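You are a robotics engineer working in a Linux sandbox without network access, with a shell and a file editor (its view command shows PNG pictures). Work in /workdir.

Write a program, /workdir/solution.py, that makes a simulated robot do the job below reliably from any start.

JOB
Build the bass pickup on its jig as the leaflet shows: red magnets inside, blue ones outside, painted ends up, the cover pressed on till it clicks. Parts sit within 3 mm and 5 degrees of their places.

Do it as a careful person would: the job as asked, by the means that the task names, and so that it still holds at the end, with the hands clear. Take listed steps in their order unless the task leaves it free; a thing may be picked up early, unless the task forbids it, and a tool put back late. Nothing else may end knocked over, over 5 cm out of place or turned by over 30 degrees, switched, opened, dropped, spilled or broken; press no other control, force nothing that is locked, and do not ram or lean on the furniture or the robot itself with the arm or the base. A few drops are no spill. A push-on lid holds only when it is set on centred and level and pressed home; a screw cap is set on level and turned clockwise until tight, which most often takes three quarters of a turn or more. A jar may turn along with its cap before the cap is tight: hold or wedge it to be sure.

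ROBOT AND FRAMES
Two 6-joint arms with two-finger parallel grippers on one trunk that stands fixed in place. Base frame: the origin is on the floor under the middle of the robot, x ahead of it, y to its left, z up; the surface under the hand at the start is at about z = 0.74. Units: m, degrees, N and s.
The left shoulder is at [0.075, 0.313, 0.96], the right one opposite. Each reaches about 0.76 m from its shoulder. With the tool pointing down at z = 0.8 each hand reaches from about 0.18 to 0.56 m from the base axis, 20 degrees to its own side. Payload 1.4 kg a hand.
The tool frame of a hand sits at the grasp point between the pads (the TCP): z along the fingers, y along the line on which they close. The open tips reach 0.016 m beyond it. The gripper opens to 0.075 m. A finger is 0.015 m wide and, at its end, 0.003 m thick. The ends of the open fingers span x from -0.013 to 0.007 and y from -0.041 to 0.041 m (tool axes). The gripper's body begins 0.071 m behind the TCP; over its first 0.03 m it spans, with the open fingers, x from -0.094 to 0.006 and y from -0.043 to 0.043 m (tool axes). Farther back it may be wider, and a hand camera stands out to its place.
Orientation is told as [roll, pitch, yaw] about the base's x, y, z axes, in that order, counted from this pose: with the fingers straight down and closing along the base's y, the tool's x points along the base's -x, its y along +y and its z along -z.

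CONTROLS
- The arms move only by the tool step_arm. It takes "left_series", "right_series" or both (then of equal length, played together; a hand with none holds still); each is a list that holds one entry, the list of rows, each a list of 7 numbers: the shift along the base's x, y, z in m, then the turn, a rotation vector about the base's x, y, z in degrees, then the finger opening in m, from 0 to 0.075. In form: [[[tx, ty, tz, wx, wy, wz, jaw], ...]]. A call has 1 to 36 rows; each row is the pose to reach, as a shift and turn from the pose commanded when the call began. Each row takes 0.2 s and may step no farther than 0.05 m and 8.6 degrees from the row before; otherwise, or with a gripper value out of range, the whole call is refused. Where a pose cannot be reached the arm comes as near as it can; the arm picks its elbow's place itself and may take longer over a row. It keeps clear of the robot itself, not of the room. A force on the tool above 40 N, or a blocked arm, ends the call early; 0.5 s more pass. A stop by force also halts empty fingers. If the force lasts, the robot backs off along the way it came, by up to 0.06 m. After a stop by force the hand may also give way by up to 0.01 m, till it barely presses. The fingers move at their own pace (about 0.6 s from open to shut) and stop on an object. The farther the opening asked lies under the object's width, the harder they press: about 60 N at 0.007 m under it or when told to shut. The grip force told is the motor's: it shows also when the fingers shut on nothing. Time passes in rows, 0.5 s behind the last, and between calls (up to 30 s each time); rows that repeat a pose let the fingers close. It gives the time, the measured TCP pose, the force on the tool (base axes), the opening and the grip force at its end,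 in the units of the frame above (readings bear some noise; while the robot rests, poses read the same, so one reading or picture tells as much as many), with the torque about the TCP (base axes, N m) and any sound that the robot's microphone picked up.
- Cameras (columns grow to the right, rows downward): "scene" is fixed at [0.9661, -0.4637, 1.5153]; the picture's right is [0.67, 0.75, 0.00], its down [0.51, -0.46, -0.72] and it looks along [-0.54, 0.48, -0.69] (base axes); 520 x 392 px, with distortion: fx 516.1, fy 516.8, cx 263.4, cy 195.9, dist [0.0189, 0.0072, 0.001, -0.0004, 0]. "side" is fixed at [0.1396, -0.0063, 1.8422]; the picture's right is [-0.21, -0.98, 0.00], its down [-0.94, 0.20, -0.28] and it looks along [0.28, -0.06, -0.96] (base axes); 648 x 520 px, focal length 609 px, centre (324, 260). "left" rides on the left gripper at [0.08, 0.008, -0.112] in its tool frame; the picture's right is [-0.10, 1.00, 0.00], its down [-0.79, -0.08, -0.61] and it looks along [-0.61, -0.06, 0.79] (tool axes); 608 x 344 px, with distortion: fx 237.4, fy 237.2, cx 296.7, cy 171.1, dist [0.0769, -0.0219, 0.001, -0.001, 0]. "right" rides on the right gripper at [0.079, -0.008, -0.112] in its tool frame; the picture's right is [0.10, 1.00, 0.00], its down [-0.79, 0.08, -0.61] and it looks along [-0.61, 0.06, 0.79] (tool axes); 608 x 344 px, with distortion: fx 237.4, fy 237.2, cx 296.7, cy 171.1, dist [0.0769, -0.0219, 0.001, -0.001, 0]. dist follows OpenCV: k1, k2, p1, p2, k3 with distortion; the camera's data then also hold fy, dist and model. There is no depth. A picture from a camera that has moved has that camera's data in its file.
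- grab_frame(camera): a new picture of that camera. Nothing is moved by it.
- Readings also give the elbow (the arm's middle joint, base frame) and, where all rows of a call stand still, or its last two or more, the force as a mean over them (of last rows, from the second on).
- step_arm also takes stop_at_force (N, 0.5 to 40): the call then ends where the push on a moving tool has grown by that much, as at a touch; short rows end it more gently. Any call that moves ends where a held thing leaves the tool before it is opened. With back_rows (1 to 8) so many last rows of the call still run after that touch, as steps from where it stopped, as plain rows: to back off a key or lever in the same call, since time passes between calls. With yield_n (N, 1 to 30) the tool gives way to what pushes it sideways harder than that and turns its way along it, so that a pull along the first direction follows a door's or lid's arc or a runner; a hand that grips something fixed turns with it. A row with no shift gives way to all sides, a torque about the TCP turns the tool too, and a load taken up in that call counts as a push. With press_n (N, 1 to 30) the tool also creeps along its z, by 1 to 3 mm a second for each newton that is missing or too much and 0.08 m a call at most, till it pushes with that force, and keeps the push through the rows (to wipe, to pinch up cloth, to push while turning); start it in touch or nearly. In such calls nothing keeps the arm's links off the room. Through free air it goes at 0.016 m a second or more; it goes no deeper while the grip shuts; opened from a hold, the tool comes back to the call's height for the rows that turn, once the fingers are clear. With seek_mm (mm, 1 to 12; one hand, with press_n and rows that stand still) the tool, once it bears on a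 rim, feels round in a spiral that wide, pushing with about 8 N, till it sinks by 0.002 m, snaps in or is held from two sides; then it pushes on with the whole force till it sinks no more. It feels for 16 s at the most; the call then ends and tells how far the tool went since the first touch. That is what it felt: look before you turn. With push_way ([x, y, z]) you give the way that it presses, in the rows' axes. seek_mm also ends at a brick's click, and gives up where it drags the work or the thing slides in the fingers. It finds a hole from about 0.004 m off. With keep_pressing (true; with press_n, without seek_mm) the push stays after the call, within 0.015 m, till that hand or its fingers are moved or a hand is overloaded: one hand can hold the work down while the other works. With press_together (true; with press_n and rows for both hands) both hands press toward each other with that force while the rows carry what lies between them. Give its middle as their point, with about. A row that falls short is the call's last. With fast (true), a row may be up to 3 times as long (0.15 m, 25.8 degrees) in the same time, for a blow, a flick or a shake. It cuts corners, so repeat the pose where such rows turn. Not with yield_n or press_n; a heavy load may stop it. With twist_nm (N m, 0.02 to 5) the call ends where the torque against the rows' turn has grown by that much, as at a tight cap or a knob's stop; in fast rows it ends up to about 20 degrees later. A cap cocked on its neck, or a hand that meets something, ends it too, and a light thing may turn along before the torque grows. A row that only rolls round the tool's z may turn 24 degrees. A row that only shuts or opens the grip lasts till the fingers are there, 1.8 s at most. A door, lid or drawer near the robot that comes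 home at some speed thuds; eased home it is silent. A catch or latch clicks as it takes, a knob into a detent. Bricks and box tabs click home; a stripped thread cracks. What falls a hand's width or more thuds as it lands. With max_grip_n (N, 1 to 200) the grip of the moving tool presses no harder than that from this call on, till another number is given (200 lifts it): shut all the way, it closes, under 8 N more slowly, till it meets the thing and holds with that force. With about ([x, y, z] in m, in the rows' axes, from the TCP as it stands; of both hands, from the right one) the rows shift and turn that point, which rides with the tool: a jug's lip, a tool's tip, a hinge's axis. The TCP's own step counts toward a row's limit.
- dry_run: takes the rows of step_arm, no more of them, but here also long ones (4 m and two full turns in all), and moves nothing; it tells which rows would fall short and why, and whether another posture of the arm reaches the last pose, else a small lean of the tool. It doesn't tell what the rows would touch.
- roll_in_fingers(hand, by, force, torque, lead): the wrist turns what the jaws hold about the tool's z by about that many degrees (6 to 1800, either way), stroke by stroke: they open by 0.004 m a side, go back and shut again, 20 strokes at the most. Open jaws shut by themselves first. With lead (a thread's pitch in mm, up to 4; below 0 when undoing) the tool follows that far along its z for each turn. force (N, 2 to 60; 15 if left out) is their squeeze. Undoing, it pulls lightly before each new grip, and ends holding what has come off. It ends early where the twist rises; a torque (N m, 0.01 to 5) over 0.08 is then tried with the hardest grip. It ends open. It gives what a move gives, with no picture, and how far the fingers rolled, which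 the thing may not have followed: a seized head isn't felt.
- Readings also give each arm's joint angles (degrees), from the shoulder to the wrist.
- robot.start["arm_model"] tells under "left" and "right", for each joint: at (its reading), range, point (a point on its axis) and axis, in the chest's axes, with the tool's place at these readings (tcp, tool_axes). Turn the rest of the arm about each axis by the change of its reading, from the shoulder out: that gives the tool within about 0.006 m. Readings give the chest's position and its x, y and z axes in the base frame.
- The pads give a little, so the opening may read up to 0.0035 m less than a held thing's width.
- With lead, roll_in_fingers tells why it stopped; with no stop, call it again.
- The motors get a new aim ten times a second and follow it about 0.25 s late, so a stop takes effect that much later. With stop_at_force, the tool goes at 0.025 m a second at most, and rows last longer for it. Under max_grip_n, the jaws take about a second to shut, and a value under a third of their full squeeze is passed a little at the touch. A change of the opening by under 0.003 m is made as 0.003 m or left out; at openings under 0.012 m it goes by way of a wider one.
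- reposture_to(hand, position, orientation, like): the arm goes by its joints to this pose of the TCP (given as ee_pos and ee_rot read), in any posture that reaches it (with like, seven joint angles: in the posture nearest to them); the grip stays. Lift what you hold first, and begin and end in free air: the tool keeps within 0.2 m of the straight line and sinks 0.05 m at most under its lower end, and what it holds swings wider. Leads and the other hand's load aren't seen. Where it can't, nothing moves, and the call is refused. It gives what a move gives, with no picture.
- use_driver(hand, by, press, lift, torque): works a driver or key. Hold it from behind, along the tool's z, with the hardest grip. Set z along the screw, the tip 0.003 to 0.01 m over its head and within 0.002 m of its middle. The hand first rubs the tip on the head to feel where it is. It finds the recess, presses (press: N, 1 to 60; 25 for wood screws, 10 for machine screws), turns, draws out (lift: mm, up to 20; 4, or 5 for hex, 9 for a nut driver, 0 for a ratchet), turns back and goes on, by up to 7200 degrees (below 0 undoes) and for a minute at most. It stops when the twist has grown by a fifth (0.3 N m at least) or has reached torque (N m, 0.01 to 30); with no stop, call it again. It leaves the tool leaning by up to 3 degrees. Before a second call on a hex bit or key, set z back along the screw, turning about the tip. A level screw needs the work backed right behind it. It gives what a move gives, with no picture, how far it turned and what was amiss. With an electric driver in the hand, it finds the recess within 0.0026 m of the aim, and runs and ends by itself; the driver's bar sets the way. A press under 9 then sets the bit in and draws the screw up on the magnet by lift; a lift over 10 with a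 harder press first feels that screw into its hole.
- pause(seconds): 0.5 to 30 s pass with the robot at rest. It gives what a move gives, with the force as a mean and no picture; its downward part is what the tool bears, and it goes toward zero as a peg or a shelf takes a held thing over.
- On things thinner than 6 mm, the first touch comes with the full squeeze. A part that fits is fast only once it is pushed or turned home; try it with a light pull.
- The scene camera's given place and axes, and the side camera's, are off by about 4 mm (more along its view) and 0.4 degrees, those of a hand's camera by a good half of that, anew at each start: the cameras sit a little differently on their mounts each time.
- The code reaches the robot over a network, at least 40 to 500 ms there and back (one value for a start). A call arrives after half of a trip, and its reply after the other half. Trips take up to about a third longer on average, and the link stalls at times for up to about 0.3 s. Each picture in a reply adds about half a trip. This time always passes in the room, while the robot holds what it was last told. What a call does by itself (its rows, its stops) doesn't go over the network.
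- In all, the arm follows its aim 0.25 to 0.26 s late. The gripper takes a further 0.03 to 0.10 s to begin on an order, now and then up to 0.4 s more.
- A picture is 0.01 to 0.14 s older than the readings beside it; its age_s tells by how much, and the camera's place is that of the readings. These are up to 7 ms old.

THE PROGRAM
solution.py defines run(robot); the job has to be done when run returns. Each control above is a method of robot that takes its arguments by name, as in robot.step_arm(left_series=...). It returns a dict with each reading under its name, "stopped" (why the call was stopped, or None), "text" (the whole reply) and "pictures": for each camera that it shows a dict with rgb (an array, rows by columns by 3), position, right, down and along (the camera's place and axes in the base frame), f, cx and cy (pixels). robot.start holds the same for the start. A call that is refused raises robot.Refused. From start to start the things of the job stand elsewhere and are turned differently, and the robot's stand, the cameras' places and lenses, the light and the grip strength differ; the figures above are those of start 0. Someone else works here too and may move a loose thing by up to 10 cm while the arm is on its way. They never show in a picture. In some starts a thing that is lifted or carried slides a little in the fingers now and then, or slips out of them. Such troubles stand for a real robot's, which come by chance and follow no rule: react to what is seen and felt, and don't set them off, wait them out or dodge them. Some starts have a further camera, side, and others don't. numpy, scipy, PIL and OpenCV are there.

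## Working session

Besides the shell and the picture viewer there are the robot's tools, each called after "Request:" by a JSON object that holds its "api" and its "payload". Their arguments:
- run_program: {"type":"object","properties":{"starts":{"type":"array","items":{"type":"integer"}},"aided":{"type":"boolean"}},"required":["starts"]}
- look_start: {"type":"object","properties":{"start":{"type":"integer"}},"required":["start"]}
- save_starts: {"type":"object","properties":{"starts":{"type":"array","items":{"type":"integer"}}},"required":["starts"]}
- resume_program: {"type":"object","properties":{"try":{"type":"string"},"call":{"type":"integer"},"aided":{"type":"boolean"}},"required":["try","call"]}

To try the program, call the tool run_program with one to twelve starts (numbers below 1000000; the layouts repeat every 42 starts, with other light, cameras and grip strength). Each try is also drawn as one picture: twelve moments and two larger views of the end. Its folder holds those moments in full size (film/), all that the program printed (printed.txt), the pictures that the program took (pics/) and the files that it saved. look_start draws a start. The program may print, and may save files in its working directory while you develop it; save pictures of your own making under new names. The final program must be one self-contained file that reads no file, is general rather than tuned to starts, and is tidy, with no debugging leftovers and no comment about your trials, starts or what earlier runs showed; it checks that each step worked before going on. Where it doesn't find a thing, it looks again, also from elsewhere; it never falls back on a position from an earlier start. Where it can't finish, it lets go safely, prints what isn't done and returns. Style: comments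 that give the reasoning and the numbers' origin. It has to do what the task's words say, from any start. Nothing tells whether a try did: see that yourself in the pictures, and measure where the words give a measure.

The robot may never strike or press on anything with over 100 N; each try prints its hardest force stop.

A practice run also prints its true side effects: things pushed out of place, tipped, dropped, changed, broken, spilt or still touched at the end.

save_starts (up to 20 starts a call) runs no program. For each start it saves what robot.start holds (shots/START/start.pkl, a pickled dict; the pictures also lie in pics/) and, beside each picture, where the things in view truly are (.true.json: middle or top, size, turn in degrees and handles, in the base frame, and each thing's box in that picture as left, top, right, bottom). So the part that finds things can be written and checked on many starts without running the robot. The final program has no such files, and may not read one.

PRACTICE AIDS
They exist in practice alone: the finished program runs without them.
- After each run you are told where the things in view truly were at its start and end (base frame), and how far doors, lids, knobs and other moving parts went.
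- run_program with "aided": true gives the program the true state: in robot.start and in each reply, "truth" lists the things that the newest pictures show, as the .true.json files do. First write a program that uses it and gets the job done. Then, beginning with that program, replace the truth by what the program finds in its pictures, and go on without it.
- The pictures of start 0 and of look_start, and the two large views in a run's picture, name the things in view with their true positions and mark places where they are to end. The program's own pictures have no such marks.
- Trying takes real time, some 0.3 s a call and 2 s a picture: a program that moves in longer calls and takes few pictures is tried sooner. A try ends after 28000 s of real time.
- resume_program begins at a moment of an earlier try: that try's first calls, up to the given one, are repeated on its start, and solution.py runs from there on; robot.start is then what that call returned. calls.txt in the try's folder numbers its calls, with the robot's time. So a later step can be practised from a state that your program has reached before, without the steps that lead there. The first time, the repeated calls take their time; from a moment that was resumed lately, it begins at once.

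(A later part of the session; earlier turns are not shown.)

View /workdir/v/m.png

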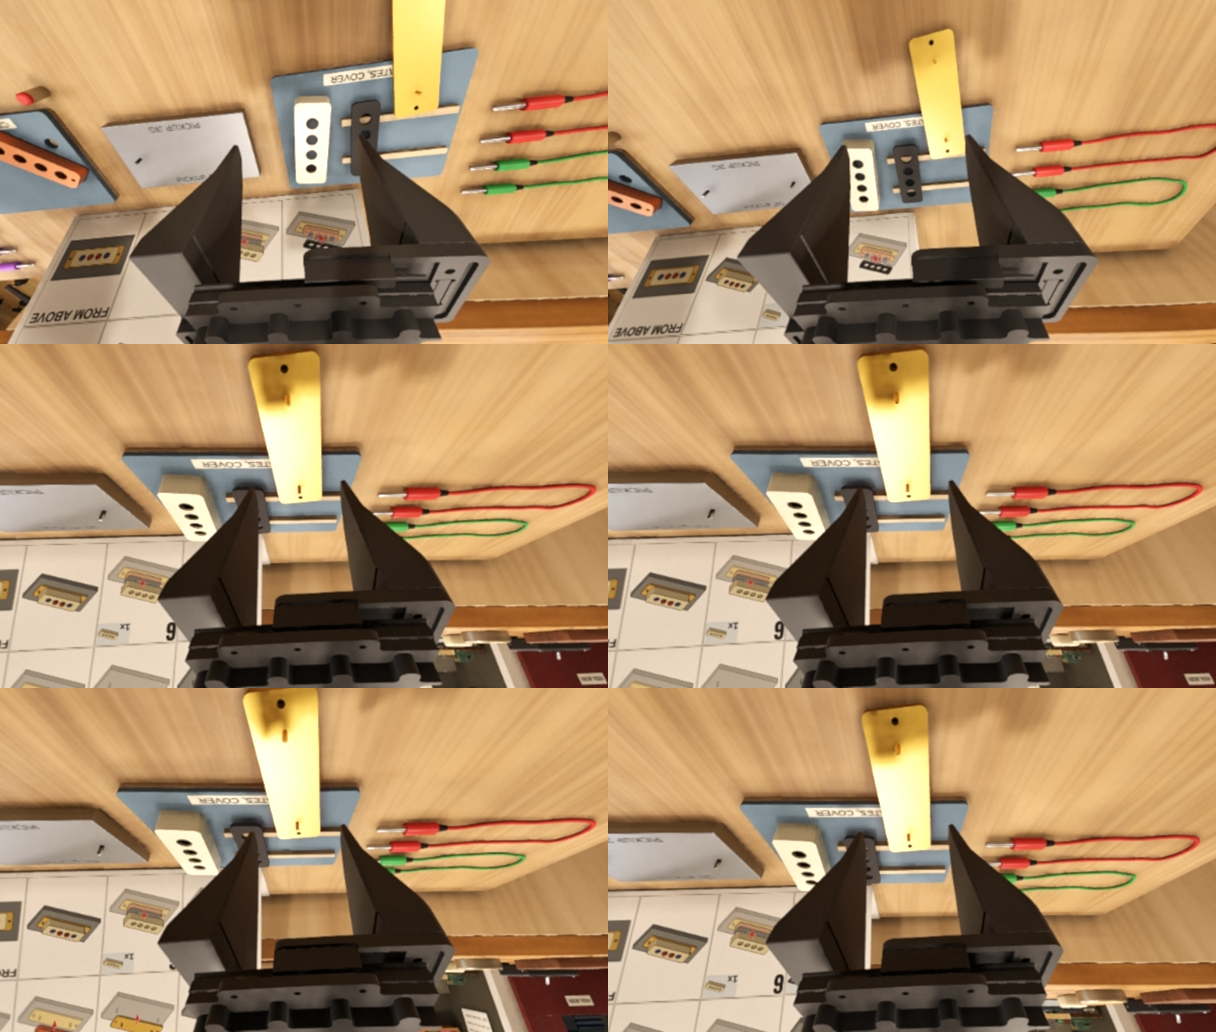

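```bash
cd /workdir && sed -n 860,1330p solution.py
```

```text
            self.aim, self.command, chain = chain[count - 1], poses[count - 1], chain[count:]
            if self.reply["stopped"] or "out of reach" in self.reply["text"]:
                self.aim, self.command, self.command_known = self.q.copy(), self.forward(self.q)[0], False
                return False
        return True

    def follow(self, path, pace=30.0, free=True):
        """Goes along a path of readings at up to pace mm a row, easing in and out. Each joint's
        aim leads by its lag, so that the joint itself keeps to the path. The lags differ by a third
        between arms and postures, so they are learnt from moves that end in free air."""
        path = np.vstack([self.q, path])
        poses = self.forward(path)[0]
        steps = to_twist(inv(poses[:-1]) @ poses[1:])
        along = np.r_[0, np.cumsum(np.maximum(norm(steps[:, :3], axis=1), 250 * norm(steps[:, 3:], axis=1)) + 1e-6)]
        count = int(1.3 * along[-1] / pace) + 4
        speeds = np.minimum(np.minimum(np.arange(1, count + 1) / 2, np.arange(count, 0, -1) ** 2 / 16), 1)
        marks = np.r_[0, np.cumsum(speeds)] / speeds.sum() * along[-1]
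        rows = np.transpose([np.interp(marks, along, joint) for joint in path.T])
        aims, ways, runs = [], np.zeros(6), np.zeros(6)
        for row, step in zip(rows[1:], np.diff(rows, axis=0)):
            ways = np.where(np.abs(step) > 0.01 * DEG, np.sign(step), ways)
            runs = np.where(runs * ways > 0, runs, 0) + step
            aims.append(self.within_limits(row + self.bearing(row) + ways * self.lags[(ways > 0) * 1, range(6)]))
        done = self.send(aims + aims[-1:])
        if done and free:
            self.learn_lags(0.3 * np.array([-1 * (runs < -0.8 * DEG), runs > 0.8 * DEG]) * (rows[-1] - self.q))
        return done

    def learn_lags(self, changes):
        self.lags = np.clip(self.lags + changes, 0.3 * LAG, 2 * LAG)

    def lead(self, q, local, force):
        """How far the aims must lead the joints to exert a force at a point of the tool."""
        pose, axes, points = self.forward(self.true(q))
        return (np.cross(point(pose, local) - points, force) * axes).sum(1) / STIFFNESS

    @property
    def load_width(self):
        return self.load.shape.width_in(inv(self.hold))

    @property
    def weight(self):
        return WEIGHT[self.load.shape.colour] if self.load else 0.0

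    def bearing(self, q):
        """The lead that bears the part in the hand; the robot bears its own weight by itself."""
        return self.lead(q, self.hold[:3, 3], self.weight * UP) if self.load else np.zeros(6)

    def settle_command(self):
        """Rows count from the commanded pose, which isn't told. At the start and after a stop of
        either arm it is near the measured one; a move by the joints to there makes it exact."""
        if not self.command_known:
            self.aim, self.command, self.command_known = self.q.copy(), self.forward(self.q)[0], True
            angles = Rotation.from_matrix((self.command @ FINGERS_DOWN)[:3, :3]).as_euler("xyz", degrees=True)
            with suppress(Trouble):         # it is refused close to the robot's body
                reply = self.call("reposture_to", hand=self.name, position=(self.command[:3, 3] / 1000).tolist(),
                                  orientation=angles.tolist(), like=self.reply[self.name + "_joint angles"])
                self.take_reading(reply)

    def within_limits(self, q):
        return np.clip(q, *(self.limits + [0.3 * DEG, -0.3 * DEG]).T)

    def within_reach(self, pose):
        """The pose, drawn toward the shoulder as far as it takes to reach it with ease, or else
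        best. Within 290 mm of the trunk's axis the wrist might meet the robot's body."""
        poses = rigid(np.outer(np.linspace(0, 0.5, 26), (self.points[0] - pose[:3, 3]) * (1, 1, 0))) @ pose
        return poses[np.where(norm(poses[:, :2, 3], axis=1) > 290, np.minimum(self.joints(poses)[1], 7), -999).argmax()]

    def line(self, start, end):
        """The readings along the straight line between two poses, without those that take a
        straight elbow, and as far as the limits allow."""
        turn, shift = turn_of(end @ inv(start)), (end - start)[:3, 3]
        shares = np.linspace(0, 1, int(norm(shift) / 12) + 3)[1:, None]
        poses = rigid(turn=shares * turn) @ start
        poses[:, :3, 3] = start[:3, 3] + shares * shift
        q, room = self.joints(poses)
        return self.within_limits(q[(room > -99) & (q[:, 2] > 20 * DEG)])

    def slide_to(self, pose, pace=12.0, free=True):
        return self.follow(np.vstack([self.q, self.line(self.pose(), pose)]), pace, free)

    def trim(self, change):
        """Turns wrist joints by less than they would jump if simply told to. Their aims swing
        about the goal, ever less, which leaves them within 0.15 degrees of it. The other joints
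        are aimed at where they are, so they stick."""
        goal, moving = self.q + change, change != 0
        swings = np.r_[np.linspace(2.2, 1, 13) * (-1) ** np.arange(13), 0]
        leads = (self.lags[1] - self.lags[0]) / 2 + np.outer(swings, LAG)
        done = self.send(self.within_limits(goal + self.bearing(goal) + leads * moving))
        self.learn_lags(0.5 * np.outer((-1, 1), (goal - self.q) * moving))
        return done

    def dip(self, angle):
        """Lowers the hand by the shoulder alone."""
        aims = self.q + self.bearing(self.q) + np.outer([0.5, 0.85, 1, 1], SHOULDER * angle) + SHOULDER * self.lags[1]
        return self.send(self.within_limits(aims))

    def pushing(self, q, local, force):
        """The aims with which a point of the tool presses down. The joints are so soft that a
        hard push takes a command far beyond the tool, and at 150 mm the arm counts as blocked.
        So the push slants as much as it takes to stay under that, up to what friction holds."""
        def aims(vector):
            return self.within_limits(q + self.lead(q, local, vector) + SHOULDER * self.lags[1])

        def beyond(vector):
            return (self.forward(aims(vector))[0] - self.forward(q)[0])[:3, 3]

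        outward = -beyond(-force * UP) * (1, 1, 0)
        for slant in np.arange(0, 0.51, 0.025):
            vector = force * (slant * outward / norm(outward) - UP)
            if norm(beyond(vector)) < 138:
                break
        return aims(vector)

    def push(self, local, force, change=np.zeros(6), wiggle=0.0):
        """Presses down with a point of the tool, on what it touches or nearly so. With wiggle the
        wrist's aims go round meanwhile. At 2 lags that only frees the joints to yield to a lead-in;
        from there the circles swell to so many lags, each worth 0.6 N, and shrink again."""
        aim, count = self.pushing(self.q + change, local, force), int(4 + 4 * wiggle) if wiggle else 1
        rounds, widths = np.arange(count) * np.pi / 2, 2 + (wiggle - 2) * np.sin(np.linspace(0, np.pi, count))
        wrist = np.c_[widths * np.cos(rounds), widths * np.sin(rounds), 2 * np.cos(0.75 * rounds)]
        circles = np.c_[np.zeros((count, 3)), wrist] * LAG * (wiggle > 0)
        return self.send(self.within_limits(np.vstack([np.linspace(self.aim, aim, 4)[1:], aim + circles, aim])))

    def ease(self):
        """Takes back any push."""
        return self.send(self.within_limits(np.linspace(self.aim, self.q + self.bearing(self.q), 5)[1:]))

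    def grip(self, opening, **options):
        """Moves the fingers alone, with the joints at ease; the rows give them time."""
        self.opening = float(np.clip(opening, 0, 75))
        return self.send([self.within_limits(self.q)] * 4, **options)

    def body(self):
        """Spheres that fill the hand and points on the part in it, in the tool's axes."""
        spheres = hand_spheres(max(self.gap, self.opening))
        if self.load is None:
            return spheres
        length, width, height = self.load.shape.size
        box = list(product(np.linspace(-length / 2, length / 2, 9), (-width / 2, 0, width / 2), (0, height)))
        return np.vstack([spheres, np.c_[apply(self.hold, box), np.zeros(len(box))]])


# ---------------------------------------------------------------- the things on the table

# How far a thing may be from where it is put down in the belief (x, y, z in mm, then degrees).
ANYWHERE_LEVEL = spread(40, 40, 0.2, 0.05, 0.05, 15)
GUESSED_LEVEL = spread(7, 7, 0.3, 0.2, 0.2, 5)          # from its patch of colour alone
GUESSED_LEANING = spread(7, 7, 6, 12, 10, 7)            # likewise, and perhaps propped on an edge
SIGHTED_LEVEL = spread(3, 3, 0.1, 0.05, 0.05, 2)        # from its edges, in one picture from afar
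SIGHTED_LEANING = spread(2, 2, 3, 6, 4, 3)
SIGHTED_UPRIGHT = spread(2.5, 2.5, 0.5, 0.3, 0.3, 0.01)
SIGHTED_LYING = spread(1.5, 2, 0.4, 0.01, 0.5, 8)
BETWEEN_VIEWS = spread(1.5, 1.5, 1.5, 0.7, 0.7, 0.7)    # from where another picture shows it
SEATED = spread(0.25, 0.25, 0.2, 0.3, 0.1, 0.25)        # the play of a part on its pins
SEATED_LOOSELY = spread(0.8, 0.8, 0.2, 0.3, 0.1, 1)     # and on magnets, which have play themselves

LEFT_SHOULDER = (75, 313)               # x and y, from the task; the right one is opposite
REACH = 670                             # at the table, with the hand leant as far as it goes
STAND_EDGE = np.float32([160, 865])     # x and z up to which the robot keeps its hands off its stand


class Thing(Placed):
    def __init__(self, name, shape):
        self.name, self.shape = name, shape
        self.postures = [shape]     # the shapes in which it may be found
        self.former = None          # its pose when it was lost sight of

    @property
    def heights(self):
        return apply(self.pose, self.shape.corners())[:, 2]

    def covers(self, places):
        """Which places lie over, in or under the thing."""
        return (np.abs((places - self.pose[:3, 3]) @ self.pose[:3, :2]) < self.shape.size[:2] / 2 + 3).all(-1)


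class Bench:
    """What is known of the table and the things on it."""

    def __init__(self):
        self.belief = Belief()
        self.jig = Thing("jig", JIG)
        self.boards = [Thing("plate board", PLATE_BOARD), Thing("magnet board", MAGNET_BOARD)]
        self.plates = [Thing("baseplate", BASEPLATE), Thing("coil", COIL),
                       Thing("top plate", TOP_PLATE), Thing("cover", COVER)]
        self.magnets = [Thing(colour + " magnet", UPRIGHT_MAGNET[colour]) for colour in MAGNET_ROW]
        self.leaflet = None

    def known(self):
        return [thing for thing in [self.jig] + self.boards + self.plates + self.magnets if thing.pose is not None]

    def put(self, thing, pose, covariance, beside=None):
        """Notes a thing at a pose that is known, within the covariance, relative to another."""
        sources = [(beside, carried(beside.pose, pose))] if beside else []
        thing.pose = pose
        self.belief.add(thing, covariance, *sources)

    def forget(self, thing):
        if thing.pose is not None:
            thing.former, thing.pose = thing.pose, None
            self.belief.drop(thing)

    def blockers(self, view, target=None):
        """What may hide the target from above: all but that which it lies on."""
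        lowest = TABLE if target is None or target.pose is None else target.heights.min()
        return view.held + [(thing.shape, inv(view.pose) @ thing.pose) for thing in self.known()
                            if thing is not target and thing.heights.max() > lowest + 3]

    def on_table(self, places):
        """Which places a hand could reach, but for those behind the leaflet's face, whose drawings
        show the same parts."""
        inside = (norm(np.abs(places[..., :2]) - LEFT_SHOULDER, axis=-1) < REACH) & (places[..., 0] >= PLAN_X[0])
        return inside if self.leaflet is None else inside & ~self.leaflet.covers(places)

    def in_sight(self, view, places):
        return view.shows(apply(inv(view.pose), places), self.blockers(view))

    def measure(self, view, thing, start=None, slack=np.zeros((6, 6))):
        """Measures a thing and learns from it, if it is found where it may be; returns the fit.
        start: where in the camera it was sighted. slack: how far it may have been moved."""
        expected, blockers = inv(view.pose) @ thing.pose, self.blockers(view, thing)
        covariance = self.belief.between(view, thing)[1] + slack
        if start is None:
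            fit = view.fit(thing.shape, expected, covariance, blockers)
        else:
            fit = view.polish(thing.shape, start, expected, covariance, blockers)
        surprise = to_twist(inv(expected) @ fit.pose)
        fit.surprise = surprise @ np.linalg.solve(covariance, surprise)
        if fit.good:
            self.belief.loosen(thing, slack)
            self.belief.learn(view, thing, fit)
        return fit

    def sight_jig(self, view):
        """Looks for the jig all over a picture whose camera may be degrees off. The patch of
        colour gives the direction to it well, but not the distance. A corner of the leaflet or
        of a board can pass for a corner of the jig, so at first most of it must show, amid wood."""
        jig, fits = self.jig, []
        for guess in patches([view], JIG, TABLE, 3):
            guess = inv(view.pose) @ guess
            away = np.r_[inv(guess)[:3, 3], 0, 0, 0]
            doubt = spread(5, 5, 2, 3, 3, 5) + np.outer(away, away) * 0.06 ** 2
            fits.append(view.fit(JIG, guess, doubt, self.blockers(view, jig)))
        for fit in sorted(fits, key=lambda fit: -fit.edges * fit.seen):
            if fit.good and fit.edges > 0.75 and fit.seen > 0.4:
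                pose, wood = view.pose @ fit.pose, view.colour_at("wood", fit.pose, view.facing(JIG.halo, fit.pose, ()))
                if jig.pose is None and fit.edges > 0.85 and fit.seen > 0.65 and wood > 0.6:
                    self.put(jig, flat(*pose[:2, 3], TABLE, yaw_of(pose)), ANYWHERE_LEVEL)
                if jig.pose is not None and self.measure(view, jig, fit.pose).good:
                    return True
        return False

    def locate(self, views, shape, guess, covariance):
        """The poses near a guess that the nearest views find, each with how well they bear it out."""
        shown = [view.outline(shape, inv(view.pose) @ guess)[4] / norm((view.pose - guess)[:3, 3]) for view in views]
        nearest, found = [views[k] for k in np.argsort(shown)[::-1][:4] if shown[k] > 0], []
        for view in nearest[:3]:
            fit = view.fit(shape, inv(view.pose) @ guess, covariance, self.blockers(view))
            pose, support = view.pose @ fit.pose, 0.0
            if fit.good and tilt_of(pose) < 38 * DEG:       # beyond that it would have toppled
                for other in nearest:
                    expected = inv(other.pose) @ pose
                    check = other.polish(shape, expected, expected, BETWEEN_VIEWS, self.blockers(other))
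                    support += check.seen * (check.edges + 0.3 * check.colour - 0.6)
                found.append((support, pose))
        return found

    def room_for(self, shape, places):
        """Which places are on the table and not taken by a known plate that looks like the shape."""
        free = self.on_table(places)
        for plate in self.plates:
            if plate.pose is not None and plate.shape.tint == shape.tint:
                free &= ~plate.covers(places)
        return free

    def sightings(self, views, thing):
        """Where a plate or a board may be (support, shape, pose). It is most likely where it was,
        and least likely overturned. One view that shows it all and well gives 0.7 of support."""
        cells, found = np.dstack([PLAN, np.full(PLAN.shape[:2], TABLE)]), []
        height, doubt = (TABLE, GUESSED_LEVEL) if thing in self.boards else (TABLE + 11, GUESSED_LEANING)
        guesses = [(1.0, shape, guess) for shape in thing.postures for guess in patches(
            views, shape, height if shape.tipping is None else TABLE + 4, 3, self.room_for(shape, cells))]
        guesses += [(1.5, thing.shape, thing.former)] * (thing.former is not None)
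        for favour, shape, guess in guesses:
            least = 0.6 if shape.tipping is None else 1.3
            found += [(favour * support, shape, pose) for support, pose in self.locate(views, shape, guess, doubt)
                      if support > least and self.room_for(shape, apply(pose, shape.corners(-8))).all()]
        return found

    def find_slabs(self, views):
        """Finds the plates and boards that aren't known. Those that can't have fallen over come
        first; the boards come last, as the plates hide much of them. Whatever is found also
        helps to place the pictures."""
        for thing in sorted(self.plates, key=lambda plate: len(plate.postures)) + self.boards:
            found = self.sightings(views, thing) if thing.pose is None else []
            if found:
                _, thing.shape, pose = max(found, key=lambda item: item[0])
                if thing in self.boards:
                    self.put(thing, flat(*pose[:2, 3], TABLE, yaw_of(pose)), SIGHTED_LEVEL, self.jig)
                else:
                    self.put(thing, pose, SIGHTED_LEANING, self.jig)
                for view in views:
                    self.measure(view, thing)

    def surface(self, places):
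        """The height of the topmost thing but a magnet at each of the places, or of the table."""
        heights = np.full(len(places), TABLE)
        for thing in self.known():
            local, size = apply(inv(thing.pose), places), thing.shape.size
            over = (np.abs(local[:, :2]) < size[:2] / 2 - 1).all(1) & (thing not in self.magnets)
            heights = np.maximum(heights, over * apply(thing.pose, local * (1, 1, 0) + size * UP)[:, 2])
        return heights

    def footholds(self, place):
        """Where a magnet seen at about this place could have its foot: on the surface there, or
        in a hole that is near enough."""
        feet = [np.r_[place[:2], self.surface(place[None])]]
        for thing in self.known():
            bottom = thing.shape.size[2] - MAGNET_HOLE_DEPTH if thing in self.boards else 0
            holes = [point(thing.pose, (x, y, bottom)) for x, y, radius in thing.shape.holes if radius > 6]
            feet += [hole for hole in holes if norm((hole - place)[:2]) < 9.7]
        return feet

    def standing(self, patched, shape):
        """Upright magnets (support, pose), from points at which several views agree on a spot of paint."""
        found, length = [], shape.size[2]
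        for view, spots, _ in patched:
            for spot in spots:
                points = np.array([view.ground(spot, TABLE + height) for height in range(2, 60, 2)])
                votes = np.zeros(len(points))
                for other, seen, streaks in patched:
                    pixels = other.pixels(points)
                    miss = norm(pixels[:, None] - seen, axis=2).min(1, initial=99)
                    shown = self.in_sight(other, points + UP)
                    near = norm(points - other.pose[:3, 3], axis=1) < 380
                    votes += np.where(miss < 5, 1 - (miss / 6) ** 2, shown * (-0.5 * near - sample(streaks, pixels)))
                end = points[votes.argmax()]
                foot = min(self.footholds(end), key=lambda foot: abs(foot[2] + length - end[2]))
                if votes.max() > 1.3 and end[2] - foot[2] > length - 8:
                    found.append((votes.max(), rigid(foot)))
        return found

    def lying(self, patched, shape):
        """Lying magnets (support, pose). Their paint may show in a single view, so each spot of it
        is tried, on each surface, for steel that reaches out from it. The likeliest are checked
        by their edges."""
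        views, guesses, half = [view for view, _, _ in patched], [], shape.size[0] / 2 - 2
        around = rigid(turn=np.outer(np.arange(0, 360, 10) * DEG, UP)) @ flat(half, 0, 0)
        levels = {TABLE} | {thing.heights[1::2].mean() for thing in self.known() if thing not in self.magnets}
        for view, spots, _ in patched:
            for spot, level in product(spots, levels):
                end = view.ground(spot, level + 9)
                poses = flat(*end[:2], level) @ around
                poses = poses[np.abs(self.surface(poses[:, :3, 3]) - level) < 1.5]
                if len(poses) and self.on_table(end) and self.in_sight(view, end[None])[0]:
                    seeing = [item for item in patched if self.in_sight(item[0], end[None])[0]]
                    steel = [other.colour_at("steel", inv(other.pose) @ poses, shape.skin[:, :3])
                             - other.colour_at("steel", inv(other.pose) @ poses, shape.halo[:, :3])
                             - sample(streaks, other.pixels([end])) for other, _, streaks in seeing]
                    steel = np.average(steel, 0, [norm(end - other.pose[:3, 3]) ** -3 for other, _, _ in seeing])
                    guesses.append((steel.max(), poses[steel.argmax()]))
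        tried = []
        for steel, pose in sorted(guesses, key=lambda guess: -guess[0]):
            if steel > 0.55 and len(tried) < 6 and all(norm((pose - other)[:3, 3]) > 5 for other in tried):
                tried.append(pose)
        found = [item for guess in tried for item in self.locate(views, shape, guess, SIGHTED_LYING)]
        return [(support, pose) for support, pose in found if support > 0.6]

    def find_magnets(self, views):
        """Finds the magnets that aren't known."""
        for find, shapes, doubt in ((self.standing, UPRIGHT_MAGNET, SIGHTED_UPRIGHT),
                                    (self.lying, LYING_MAGNET, SIGHTED_LYING)):
            for colour, shape in shapes.items():
                wanted = [magnet for magnet in self.magnets if magnet.pose is None and magnet.shape.colour == colour]
                found = find([(view, *view.spots(colour)) for view in views], shape) if wanted else []
                for _, pose in sorted(found, key=lambda item: -item[0]):
                    taken = any(norm((magnet.pose - pose)[:2, 3]) < 10
                                for magnet in self.magnets if magnet.pose is not None)
                    if wanted and not taken and self.on_table(pose[:3, 3]):
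                        wanted[0].shape = shape
                        self.put(wanted.pop(0), pose, doubt, self.jig)

    def find_leaflet(self, views):
        """The leaflet's foot is the first band of paper beyond the jig that is wider than the
        jig. Its ends are where wood is seen again; unseen table counts as leaflet."""
        paper = cv2.blur(top_view(views, "paper", TABLE), (3, 5), anchor=(1, 0))
        beyond = PLAN_X > self.jig.pose[0, 3] + 72
        rows = np.flatnonzero(beyond & ((paper > 0.55).sum(1) * PLAN_STEP > 260))
        foot, right, left = self.jig.pose[0, 3] + 80, PLAN_Y[0], PLAN_Y[-1]
        if len(rows):
            band = paper[rows[0] + 1]
            middle = np.median(PLAN_Y[paper[rows[0]] > 0.55])
            foot = PLAN_X[rows[0]] - 2
            right = PLAN_Y[(band < -0.5) & (PLAN_Y < middle)].max(initial=right)
            left = PLAN_Y[(band < -0.5) & (PLAN_Y > middle)].min(initial=left)
        # It leans back by 26 degrees and is 320 mm high; its stand is behind it.
        pose = rigid((foot, (left + right) / 2, TABLE), (0, 26 * DEG, 0)) @ rigid((75, 0, 0))
        self.leaflet = Thing("leaflet", Shape((150, left - right, 320), None))
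        self.put(self.leaflet, pose, SEATED, self.jig)

    def clearance(self, spheres, but=None, table=TABLE):
        """The least distance between each set of spheres (... x n x 4: middle, radius) and the
        table, the robot's stand or anything on the table. Things count as boxes with round upright edges."""
        middles, radii = np.float32(spheres[..., :3]), np.float32(spheres[..., 3])
        to_stand = norm((middles[..., ::2] - STAND_EDGE).clip(0), axis=-1)
        least = (np.minimum(middles[..., 2] - table, to_stand) - radii).min(-1)
        for thing in self.known() + [self.leaflet] * (self.leaflet is not None):
            (length, width, height), back = thing.shape.size, np.float32(inv(thing.pose))
            boxes = [(0, 0, height / 2, length, width, height, thing.shape.corner)]
            boxes += [(x, y, height + high / 2, long, wide, high, 0) for x, y, long, wide, high in thing.shape.posts]
            local = middles @ back[:3, :3].T + back[:3, 3]
            for box in np.float32(boxes) if thing is not but else []:
                x, y, z = np.moveaxis(np.abs(local - box[:3]) - box[3:6] / 2, -1, 0)
                side = np.hypot((x + box[6]).clip(0), (y + box[6]).clip(0)) - box[6]
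                least = np.minimum(least, (np.hypot(side.clip(0), z.clip(0)) - radii).min(-1))
        return least


# ---------------------------------------------------------------- choosing how to hold a part

LEANS = np.arange(-52, 53, 4) * DEG
NEVER = 1e6                         # the cost of what can't be done
DETOUR = 5.0                        # the cost of setting a part down on the way

# The openings that the fingers go through, beyond the part's width. Shut, the pads give by 2 mm.
PLAY_TO_TAKE = np.array([-2.0, 12.0])       # twice the arm's worst scatter a side
PLAY_TO_LEAVE = np.array([-2.0, 5.0])       # just clear of it, as the pads spring back


def symmetries(shape):
    """The turns about its upright axis that leave a part as it is."""
    return rigid(turn=np.outer(np.arange(0, 360, {"plate": 180, "upright": 15, "lying": 360}[shape.kind]) * DEG, UP))


def placings(shape):
    """The ways a part may be turned as it is brought to a seat, and the cost of each. A plate's
    holes take 4 degrees of slant about its length, which gains 13 mm of reach."""
    slants = np.array([0, -4, 4] if shape.kind == "plate" else [0]) * DEG
    turns = symmetries(shape)[:, None] @ rigid(turn=np.outer(slants, (1, 0, 0)))
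    return turns.reshape(-1, 4, 4), np.tile(2.5 * (slants != 0), len(turns))


def grasps(shape):
    """The tool's poses in the part's axes (leans x kinds) and the cost of each."""
    length, _, height = shape.size
    if shape.kind == "upright":
        # Its axis should run through the pads, well up from their ends. Leant back, the camera
        # sees magnet and bore from the side, and their depth only badly.
        # Kinds: height on the axis, the depth behind the fingertips that meets it, cost.
        kinds = [(height - 6, 4.5, 0.0), (height - 4, 4.5, 0.7), (height - 7, 2, 1.5), (height - 7, 0, 3.0)]
        poses = [[tool_pose((0, 0, z), 0, lean) @ rigid(depth * UP - FINGERTIP) for z, depth, _ in kinds]
                 for lean in LEANS]
        leaning = (LEANS / DEG - 4) / np.where(LEANS > 4 * DEG, 22, 12)
    elif shape.kind == "lying":
        # It is best taken near its painted end, so that the hand stays off the table once it stands.
        # Where it has rolled against something, a finger wedges it off, or they close on its two ends.
        # Kinds: place of the grip along and across it, yaw, cost.
        places = [(3, 0, 1.0), (6, 0, 0.0), (11, 0, 0.3)] + [(x, y, 9.0) for x in (5, length - 5) for y in (-9, 9)]
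        kinds = [(x - length / 2, y, yaw, cost) for yaw in (0, np.pi) for x, y, cost in places]
        kinds += [(0, y, yaw, 2 + abs(y) / 3) for y in (-6, 0, 6) for yaw in (-np.pi / 2, np.pi / 2)]
        # Leant, the fingertips' lower corner is the middle of the grip; upright, it is half their width aside.
        asides = np.interp(LEANS / DEG, (-36, 0, 1, 36), (0, -7.5, 7.5, 0))
        corners = [tool_pose((x, 0, 0), 0, lean) @ rigid(-lower_corner(lean)) for x, lean in zip(asides, LEANS)]
        poses = [[flat(x, y, 0.8, yaw) @ corner for x, y, yaw, _ in kinds] for corner in corners]
        leaning = LEANS / DEG / 30
    else:
        # Plates are best held a little toward the camera, which then sees past their near end, and
        # thin ones with the fingertips below their underside. One that is propped on an edge is
        # met by the lower finger first, lest it slip off.
        # Kinds: place along and across the plate, height of the fingertips' lower corner, cost.
```

```bash
cd /workdir && sed -n 1330,2004p solution.py | head -400
```

```text
        # Kinds: place along and across the plate, height of the fingertips' lower corner, cost.
        levels = [(0, height - 11, 0.0), (0, height - 7, 1.0)]
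        if height < 6:
            levels = [(0, -2, 0.0), (0, 0.4, 0.8), (-2.5, 1.3, 3.0), (2.5, 1.3, 3.0), (-2.5, 2.6, 5.0), (2.5, 2.6, 5.0)]
        places = [(-10, 0), (-18, 0.4), (-2, 0.5), (8, 1.5), (-27, 2.5), (20, 4),
                  (10 - length / 2, 6), (length / 2 - 10, 6)]
        kinds = [(x, y, z, cost + more) for x, cost in places for y, z, more in levels]
        poses = [[tool_pose((x, y, z + 7.5 * abs(np.sin(lean))), 0, lean) @ rigid(-FINGERTIP) for x, y, z, _ in kinds]
                 for lean in LEANS]
        leaning = LEANS / DEG / (14 if height < 6 else 20)
    return np.array(poses), np.array(kinds)[:, -1] + leaning[:, None] ** 2


def effort(bench, arm, tools, gaps, part):
    """The cost of coming down to each pose with the fingers at each of the gaps: NEVER if it is
    out of reach or the hand would touch anything but the part, and more the nearer either is.
    The last degrees of room are dear, as a closer look may move the goal by some mm."""
    shape, tools = tools.shape[:-2], tools.reshape(-1, 4, 4)
    costs, hand = np.full(len(tools), NEVER), hand_spheres(*gaps)
    q, room = arm.joints(tools)
    open_ = np.flatnonzero(room > 1.5)
    if len(open_):
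        open_ = open_[bench.clearance(arm.spheres(q[open_], hand), part) > -0.1]
    if len(open_):
        room = np.minimum(room[open_], arm.joints(drawn_back(tools[open_], 35), q[open_])[1] + 1)
        spheres, up = arm.spheres(q[open_], hand), (drawn_back(tools[open_], 1) - tools[open_])[:, None, :, 3]
        spare = np.min([bench.clearance(spheres + rise * up, part) for rise in (4, 14, 30)], 0)
        cost = ((12 - room).clip(0) / 5) ** 2 + (6.5 - room).clip(0) ** 2 + (3.5 - spare).clip(0) ** 2 / 2
        costs[open_] = np.where((room > 1.5) & (spare > 0), cost, NEVER)
    return costs.reshape(shape)


class Seat:
    """Where a part of a colour goes, relative to the thing that bears it. entry: how far above
    that it meets the pins or the bore that guide it; 0 for a place on the table. passing: the
    seat of a guide that it has to pass before."""

    def __init__(self, colour, base, offset, entry=0.0, passing=None):
        self.colour, self.base, self.offset, self.entry = colour, base, offset, entry
        self.guides = [passing, self] if passing else [self]

    @property
    def pose(self):
        return self.base.pose @ self.offset

    @property
    def drop(self):
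        """How high over its seat the part is let go. One that is guided slides the last few mm,
        which keeps the fingers off what lies under it and off the magnets beside it."""
        return (5.5 if self.colour in UPRIGHT_MAGNET else 3) if self.entry else 0.5

    def offset_of(self, pose, shape):
        """How far a part in that pose is beside and above the seat, and how far it is turned."""
        off = min(to_twist(inv(self.pose @ symmetries(shape)) @ pose), key=lambda off: norm(off[3:]))
        return norm(off[:2]), off[2], norm(off[3:5] if shape.kind == "upright" else off[3:])


class Route:
    """One pick and place: the arm, the part's pose as it is taken (one of its symmetries), the
    tool's pose in those axes, and the seat."""

    def __init__(self, cost, arm, part, turn, grasp, seat):
        self.cost, self.arm, self.part, self.turn, self.grasp, self.seat = cost, arm, part, turn, grasp, seat

    @property
    def tool(self):
        return self.part.pose @ self.turn @ self.grasp


def table_seats(bench, part, tipped=False):
    """Free places on the table between the robot and the jig, where both hands reach. tipped:
    a fallen part is let go there so that it falls over rightly."""
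    places = np.array([(x, y, TABLE) for x in range(310, 480, 20) for y in range(-160, 161, 20)], float)
    spare = bench.clearance(np.c_[places + 5 * UP, np.zeros(len(places))][:, None], part, table=0)
    costs = norm(places[:, :2] - (400, 0), axis=1) - 2 * np.minimum(spare, 90)
    costs[spare < min(part.shape.size[0] / 2 + 20, spare.max())] = NEVER
    posture, span = (part.shape.tipping, 360) if tipped else (np.eye(4), 360 / len(symmetries(part.shape)))
    seats = []
    for _ in range(3):
        if costs.min() < NEVER:
            place = places[costs.argmin()]
            costs[norm(places - place, axis=1) < 70] = NEVER
            seats += [Seat(part.shape.colour, bench.jig, inv(bench.jig.pose) @ flat(*place, yaw) @ posture)
                      for yaw in np.arange(0, span, 45) * DEG]
    return seats


def goals(bench, part, seats):
    """Where a part is to go next. One that has fallen over is first righted on the table."""
    if part.shape.tipping is not None:
        return table_seats(bench, part, tipped=True)
    return [seat for seat in seats if seat.colour == part.shape.colour]


def plan(bench, arms, parts, seats, chance):
    """The cheapest way to bring one of the parts to a seat of its colour. Where no grasp suits
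    both ends, the route ends on the table, from where the part can be taken anew or by the other
    hand. chance(shape) gives random costs."""
    def costs(arm, part, poses, play):      # poses x leans x kinds
        tools, widths = poses[:, None, None] @ grasps(part.shape)[0], part.shape.width_in(grasps(part.shape)[0][0])
        table = np.empty(tools.shape[:3])
        for width in set(widths):
            table[:, :, widths == width] = effort(bench, arm, tools[:, :, widths == width], width + play, part)
        return table

    def best(arm, part, total, seat):
        turn, lean, kind = np.unravel_index(total.argmin(), total.shape)
        return Route(total.min(), arm, part, symmetries(part.shape)[turn], grasps(part.shape)[0][lean, kind], seat)

    takes, puts, routes, ends = {}, {}, [], {part: goals(bench, part, seats) for part in parts}
    for part in parts:
        turns, slanting = placings(part.shape)
        for arm in arms:
            take = costs(arm, part, part.pose @ symmetries(part.shape), PLAY_TO_TAKE) + grasps(part.shape)[1]
            takes[arm, part] = take + chance((len(LEANS), 1)) + chance(take.shape[2])
            for seat in ends[part]:
                if (arm, seat) not in puts:
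                    put = costs(arm, part, lifted(seat.pose, seat.drop) @ turns, PLAY_TO_LEAVE)
                    puts[arm, seat] = (put + slanting[:, None, None]).min(0) + chance(1)
                routes.append(best(arm, part, takes[arm, part] + puts[arm, seat], seat))
    if min(route.cost for route in routes) > DETOUR + 2:
        part = min(takes, key=lambda pair: takes[pair].min())[1]
        for rest in table_seats(bench, part):
            there = {arm: costs(arm, part, rest.pose @ symmetries(part.shape), PLAY_TO_TAKE).min(0) for arm in arms}
            onward = min((there[arm] + grasps(part.shape)[1] + puts[arm, seat]).min()
                         for arm in arms for seat in ends[part])
            # Setting down goes with any grasp of a lean if it goes with the highest.
            down = {arm: cost if part.shape.kind == "lying" else cost.min(1, keepdims=True)
                    for arm, cost in there.items()}
            routes += [best(arm, part, takes[arm, part] + down[arm] + onward + DETOUR, rest) for arm in arms]
    return min(routes, key=lambda route: route.cost)


# ---------------------------------------------------------------- the job

# How far a part may be from where it is expected (x, y, z in mm, then degrees).
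MOVED_A_LITTLE = spread(6, 6, 1, 2, 2, 6)               # nudged; from farther off a new survey finds it
JUST_GRIPPED = spread(1.2, 1.2, 1.2, 0.7, 2.5, 0.5)     # the pads leave a plate free to turn about y only
MAGNET_GRIPPED = spread(0.7, 0.3, 0.5, 0.4, 0.6, 0.01)  # pictures tell little of its depth and tilt
SLIPPED = spread(5, 1, 5, 1, 8, 1)                      # along the pads
MAGNET_SLIPPED = spread(0.7, 0.3, 5, 0.4, 4, 0.01)      # its weight draws it along its axis
JUST_LEFT = spread(1.2, 1.2, 3, 2.5, 2.5, 1.5)          # on its guides, but perhaps not down
MAGNET_LEFT = spread(0.5, 0.5, 3, 1, 1, 0.01)           # likewise in its bore

# Where a part is aimed beside its guides, time after time, in steps of what a lead-in catches.
# It is seen least well along x, toward the camera.
AIMS = [(0, 0), (0, 0), (1, 0), (-1, 0), (2, 0), (-2, 0), (0, 0.7), (0, -0.7)]
GRIP = 45.0                         # N: the parts are hard, and the baseplate's weight twists it in the pads
DRAG = 25.0                         # mm, room for a finger and its play beside a part
SETBACKS = 10                       # so many are put up with for one part
ROUNDS = 90                         # four times what eight parts take if each is moved twice and checked

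# Places from which the table is looked over, in rounds: back from the jig, across to the hand's
# own side, height, and yaw toward the other side. Until the jig is seen they count from straight
# ahead, near the end of the hands' reach.
STRAIGHT_AHEAD = (520, 0)
LOOKOUTS = ([(110, 90, 890, 0), (110, 220, 890, 0), (110, 330, 890, 0)],
            [(200, 360, 880, 0), (200, 190, 880, 0), (200, 30, 880, 0)],
            [(70, 10, 860, 30), (60, 160, 860, 40), (50, 290, 860, 40), (70, 420, 870, 40)],
            [(50, 340, 850, -50), (50, 200, 850, -50), (60, 70, 850, -50), (170, 70, 850, -70)])


class Builder:
    """Carries the job out, one part after the other."""

    def __init__(self, robot):
        self.bench = bench = Bench()
        self.arms = [Arm(robot, name, bench.belief) for name in ("left", "right")]
        self.parked = set(self.arms)
        self.random = np.random.default_rng(0)
        self.setbacks = 0           # since a part was last seated
        self.seated = {}            # seat: the part that has been seen to sit in it
        baseplate, coil, top_plate, _ = bench.plates
        # The leaflet's steps. The baseplate rests on a pad 1.1 mm over the jig. Guides: the jig's
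        # pins, the baseplate's pins, the coil's bores, the red magnets, and for the cover the top
        # plate's rim and then the coil's.
        self.steps = {
            "baseplate": [Seat("brass", bench.jig, flat(0, 0, 16.1), 11)],
            "coil": [Seat("copper", baseplate, flat(0, 0, 5), 10)],
            "magnets": [Seat(colour, coil, flat(x, 0, 0), 14) for x, colour in zip(BORES, MAGNET_ROW)],
            "top plate": [Seat("black", coil, flat(0, 0, 14), 12)],
            "cover": [Seat("cream", coil, np.eye(4), 14, passing=Seat("cream", top_plate, np.eye(4), 4))],
        }

    # -- getting about

    def travel(self, arm, goal):
        """Takes the hand to a pose by way of the air over the parts. The way is made higher, and
        drawn back from the leaflet, until it passes everything with room to spare."""
        if arm in self.parked:
            for other in self.arms:
                self.park(other)
            self.parked.discard(arm)
            arm.command_known = False
        arm.settle_command()
        start, body, ways = arm.pose(), arm.body(), []
        if arm.joints(goal)[1] < -3:
            raise Trouble(f"the {arm.name} arm does not reach that far")
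        for back, height in ((0, 0), (0, 790), (0, 815), (0, 850), (50, 850), (110, 880), (170, 910)):
            out, over = (rigid((-back, 0, max(0, height - (apply(pose, body[:, :3])[:, 2] - body[:, 3]).min()))) @ pose
                         for pose in (start, goal))
            up = np.vstack([arm.q, arm.line(start, out)])
            down = np.vstack([arm.line(over, goal), arm.within_limits(arm.joints(goal)[0])])
            path = np.vstack([up, np.linspace(up[-1], down[0], 40), down])
            spare = self.bench.clearance(arm.spheres(path, body))
            # Far from its ends the way needs more room, as the arm trails its aim at speed.
            to_ends = np.min([norm((arm.pose(path) - pose)[:, :3, 3], axis=1) for pose in (start, goal)], 0)
            wanted = np.minimum(min(spare[0], spare[-1], 8) - 1 + to_ends / 6, 22)
            ways.append(((spare - wanted).min(), path[1:]))
            if ways[-1][0] >= 0:
                break
        self.must(arm, arm.follow(max(ways, key=lambda way: way[0])[1]))

    def park(self, arm):
        if arm not in self.parked:
            self.travel(arm, tool_pose((260, 400 * arm.side, 940)))
            self.parked.add(arm)

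    @staticmethod
    def must(arm, done):
        if arm.load and arm.gap < arm.load_width - 5:
            raise Trouble(f"the {arm.load.name} slipped out of the fingers")
        if not done:
            raise Trouble(f"the {arm.name} arm stopped short: {arm.reply['stopped'] or 'out of reach'}")

    # -- looking

    def go_to_lookout(self, arm, back, across, height, yaw):
        """Returns whether the hand could be taken there, or nearly."""
        jig = self.bench.jig.pose
        x, y = (STRAIGHT_AHEAD if jig is None else jig[:2, 3]) - 3 * self.chance(2)
        pose = arm.within_reach(tool_pose((x - back, y + arm.side * across, height), -arm.side * yaw * DEG))
        if arm.joints(pose)[1] <= 0:
            return False
        self.travel(arm, pose)
        return True

    def survey(self):
        """Looks over the table with both hands and finds all loose parts anew, from more places
        as long as something is missing."""
        bench, views, adrift = self.bench, [], []
        for part in bench.boards + bench.plates + bench.magnets:
            if part not in self.seated.values():
                bench.forget(part)
        try:
            for lookouts in LOOKOUTS:
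                for arm in sorted(self.arms, key=self.parked.__contains__):
                    for lookout in lookouts:
                        if self.go_to_lookout(arm, *lookout):
                            views.append(arm.look())
                            if not bench.sight_jig(views[-1]) and bench.jig.pose is None:
                                adrift.append(views[-1])
                if bench.jig.pose is not None:
                    while adrift:
                        bench.sight_jig(adrift.pop())
                    bench.find_slabs(views)
                    if bench.leaflet is None:
                        bench.find_leaflet(views)
                    bench.find_magnets(views)
                    if all(part.pose is not None for part in bench.plates + bench.magnets):
                        return
        finally:
            for view in views:
                bench.belief.drop(view)

    def look(self, arm, part=None, slack=np.zeros((6, 6))):
        """Takes a picture and measures the part in the hand, the plates near it and, last, the
        given part, whose fit is returned. Over bare table, the jig and the boards in the
        background tell the hand's height."""
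        bench, view = self.bench, arm.look()
        try:
            if arm.load:
                foot = np.r_[(arm.pose() @ arm.hold)[:3, 3], 0]
                # A magnet is measured only in the open, as a bore's rim can pass for its own.
                if arm.load.shape.kind == "plate" or bench.clearance(foot[None]) > 15:
                    self.measure_load(arm, view)
                view.held = [(arm.load.shape, inv(arm.mount) @ arm.hold)]
            others = [thing for thing in bench.known() if thing is not part and thing not in bench.magnets]
            near = [thing for thing in others if norm((thing.pose - arm.pose())[:2, 3]) < thing.shape.size[0] / 2 + 70]
            if not any([bench.measure(view, thing).good for thing in near]):
                for thing in others:
                    if thing not in near and thing not in bench.plates:
                        bench.measure(view, thing)
            if part:
                fit = bench.measure(view, part)
                return fit if fit.good or not slack.any() else bench.measure(view, part, slack=slack)
        finally:
            bench.belief.drop(view)

    def inspect(self, part):
        """Measures a part from the front, 40 degrees off the vertical, where its height shows."""
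        arm = min(self.arms, key=self.parked.__contains__)
        self.travel(arm, arm.within_reach(tool_pose(part.pose[:3, 3] + (part.shape.size[2] + 55) * UP, 0, -20 * DEG)))
        if not self.look(arm, part, MOVED_A_LITTLE).good:
            raise Trouble(f"the {part.name} is not where it should be")

    def measure_load(self, arm, view):
        """The part is taken to lie as it was gripped, unless it fits much better as if it had
        slid. The fingers often shade it, so its colour doesn't count here."""
        shape, expected = arm.load.shape.in_air, inv(arm.mount) @ arm.gripped
        doubt, slipped = (JUST_GRIPPED, SLIPPED) if shape.kind == "plate" else (MAGNET_GRIPPED, MAGNET_SLIPPED)
        if shape.kind == "lying":       # it only goes to the table, and is seen end on
            return
        fit = view.polish(shape, inv(arm.mount) @ arm.hold, expected, doubt, ())
        if fit.edges < 0.8:
            fit = max(fit, view.fit(shape, expected, doubt), key=lambda fit: fit.edges)
        if fit.edges < 0.6:
            slid, top = view.fit(shape, expected, slipped), shape.size[2] * UP
            moved = norm(view.project(point(slid.pose, top)) - view.project(point(fit.pose, top)))
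            if slid.edges > max(fit.edges + 0.3, 0.7) and (shape.kind == "plate" or moved > 2):
                fit = slid
        if fit.edges < 0.5 and shape.kind == "plate":
            raise Trouble(f"the {arm.load.name} is not seen in the hand")
        change = to_twist(inv(expected) @ fit.pose)
        if change @ np.linalg.solve(doubt, change) > 12 and fit.edges > 0.7:
            fit = view.polish(shape, fit.pose, expected, slipped, ())
            arm.gripped = arm.mount @ fit.pose
        arm.hold = arm.mount @ fit.pose

    # -- taking a part

    def take(self, route):
        """Picks a part up. Returns False, with the hand still over it, if from nearby the part
        turns out to lie so differently that its route should be planned anew."""
        bench, arm, part, planned = self.bench, route.arm, route.part, route.tool
        width, height = part.shape.width_in(route.grasp), part.shape.size[2]
        arm.opening = width + PLAY_TO_TAKE[1]
        for each in self.arms:
            each.snapped = False
        self.travel(arm, drawn_back(planned, 60))
        if not self.look(arm, part, MOVED_A_LITTLE).good:
            raise Trouble(f"the {part.name} is not where it was")
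        if norm((route.tool - planned)[:3, 3]) > 8 or norm(turn_of(inv(planned) @ route.tool)) > 8 * DEG:
            return False
        low = height < 6 or part.shape.kind == "lying"      # the fingertips go down to what it lies on
        self.descend(arm, part, route.turn @ route.grasp, min(height, 12) + 10, (-2.5, 0.6) if low else (-2, 1.6),
                     {"plate": 4, "upright": 1.8, "lying": 2.5}[part.shape.kind], 3)
        short = apply(inv(part.pose) @ arm.pose(), TIP_CORNERS)[:, 2].min()
        if height < 6 and short > 0.5:      # nearly shut, the fingers get lower beside a propped plate
            arm.opening = width + 3
            self.must(arm, arm.slide_to(lifted(arm.pose(), -short), free=False))
        self.must(arm, arm.grip(0, max_grip_n=GRIP))
        if not width - 4 < arm.gap < width + 1.5:
            raise Trouble(f"the fingers did not close on the {part.name}")
        hold = inv(arm.pose()) @ part.pose @ route.turn
        # The pads centre the part and square it with themselves.
        across = hold[:3, np.abs(hold[1, :3]).argmax()]
        hold[:3, :3] = rigid(turn=np.cross(across, (0, np.sign(across[1]), 0)))[:3, :3] @ hold[:3, :3]
        hold[1, 3] = 0
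        arm.load, arm.hold, arm.gripped = part, hold, hold
        bench.forget(part)
        part.postures = POSTURES.get(part.shape.colour, part.postures)
        self.must(arm, arm.slide_to(lifted(arm.pose(), 30)))
        self.look(arm)
        return True

    def descend(self, arm, part, tool, rise, heights, along, across):
        """Brings the empty hand down by rise to a pose in the part's axes: to between two heights
        from it, and within so much along and across the fingers. What a descent misses is
        allowed for in the next. A hand that stays a little high all the same has met what the
        part lies on, so the bounds widen."""
        (low, high), allowance = heights, np.zeros(3)
        up = (drawn_back(part.pose @ tool, 1) - part.pose @ tool)[:3, 3]
        middle = (low + high) / 2 * up
        for attempt in range(7):
            self.must(arm, arm.slide_to(drawn_back(part.pose @ tool, rise)))
            fit = self.look(arm, part, MOVED_A_LITTLE)
            if not fit.good and (attempt or fit.seen > 0.5 and fit.colour < 0.1):
                raise Trouble(f"the {part.name} is not where it was")
            self.must(arm, arm.slide_to(rigid(allowance + middle) @ part.pose @ tool, free=low + high > -1))
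            self.look(arm, part)
            error, closing = point(arm.pose(), FINGERTIP) - point(part.pose @ tool, FINGERTIP), arm.pose()[:3, 1]
            if (low - 0.25 * attempt < error @ up < high + 0.4 * attempt and abs(error @ closing) < across
                    and abs(error @ np.cross(closing, up)) < along + 0.2 * attempt):
                return
            allowance -= 0.5 * np.clip(error - middle, -4, 4)
        raise Trouble(f"the fingers do not get down to the {part.name}")

    # -- setting it down

    def way_down(self, arm, seat):
        """The least cost of bringing the held part to a seat, the part's turn there, and how high
        it is let go: higher than planned if it lies deeper in the hand than planned."""
        drops, (turns, slanting) = seat.drop + np.arange(4), placings(arm.load.shape)
        tools = np.array([lifted(seat.pose, drop) @ turns @ inv(arm.hold) for drop in drops])
        costs = effort(self.bench, arm, tools, arm.load_width + PLAY_TO_LEAVE, None) + slanting
        costs += 1.5 * (drops[:, None] - seat.drop)
        drop, turn = np.unravel_index(costs.argmin(), costs.shape)
        return costs.min(), turns[turn], drops[drop]

    def deliver(self, arm, seat):
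        """Brings the held part onto its guides and leaves it there."""
        part = arm.load
        for attempt in range(len(AIMS)):
            cost, turn, drop = self.way_down(arm, seat)
            if cost >= NEVER:
                raise Trouble(f"the {part.name} lies so in the hand that it can't go to its seat")
            first, aim = seat.guides[0], turn @ flat(*AIMS[attempt], 0)
            self.travel(arm, lifted(first.pose, first.entry + 26) @ turn @ inv(arm.hold))
            self.look(arm)
```

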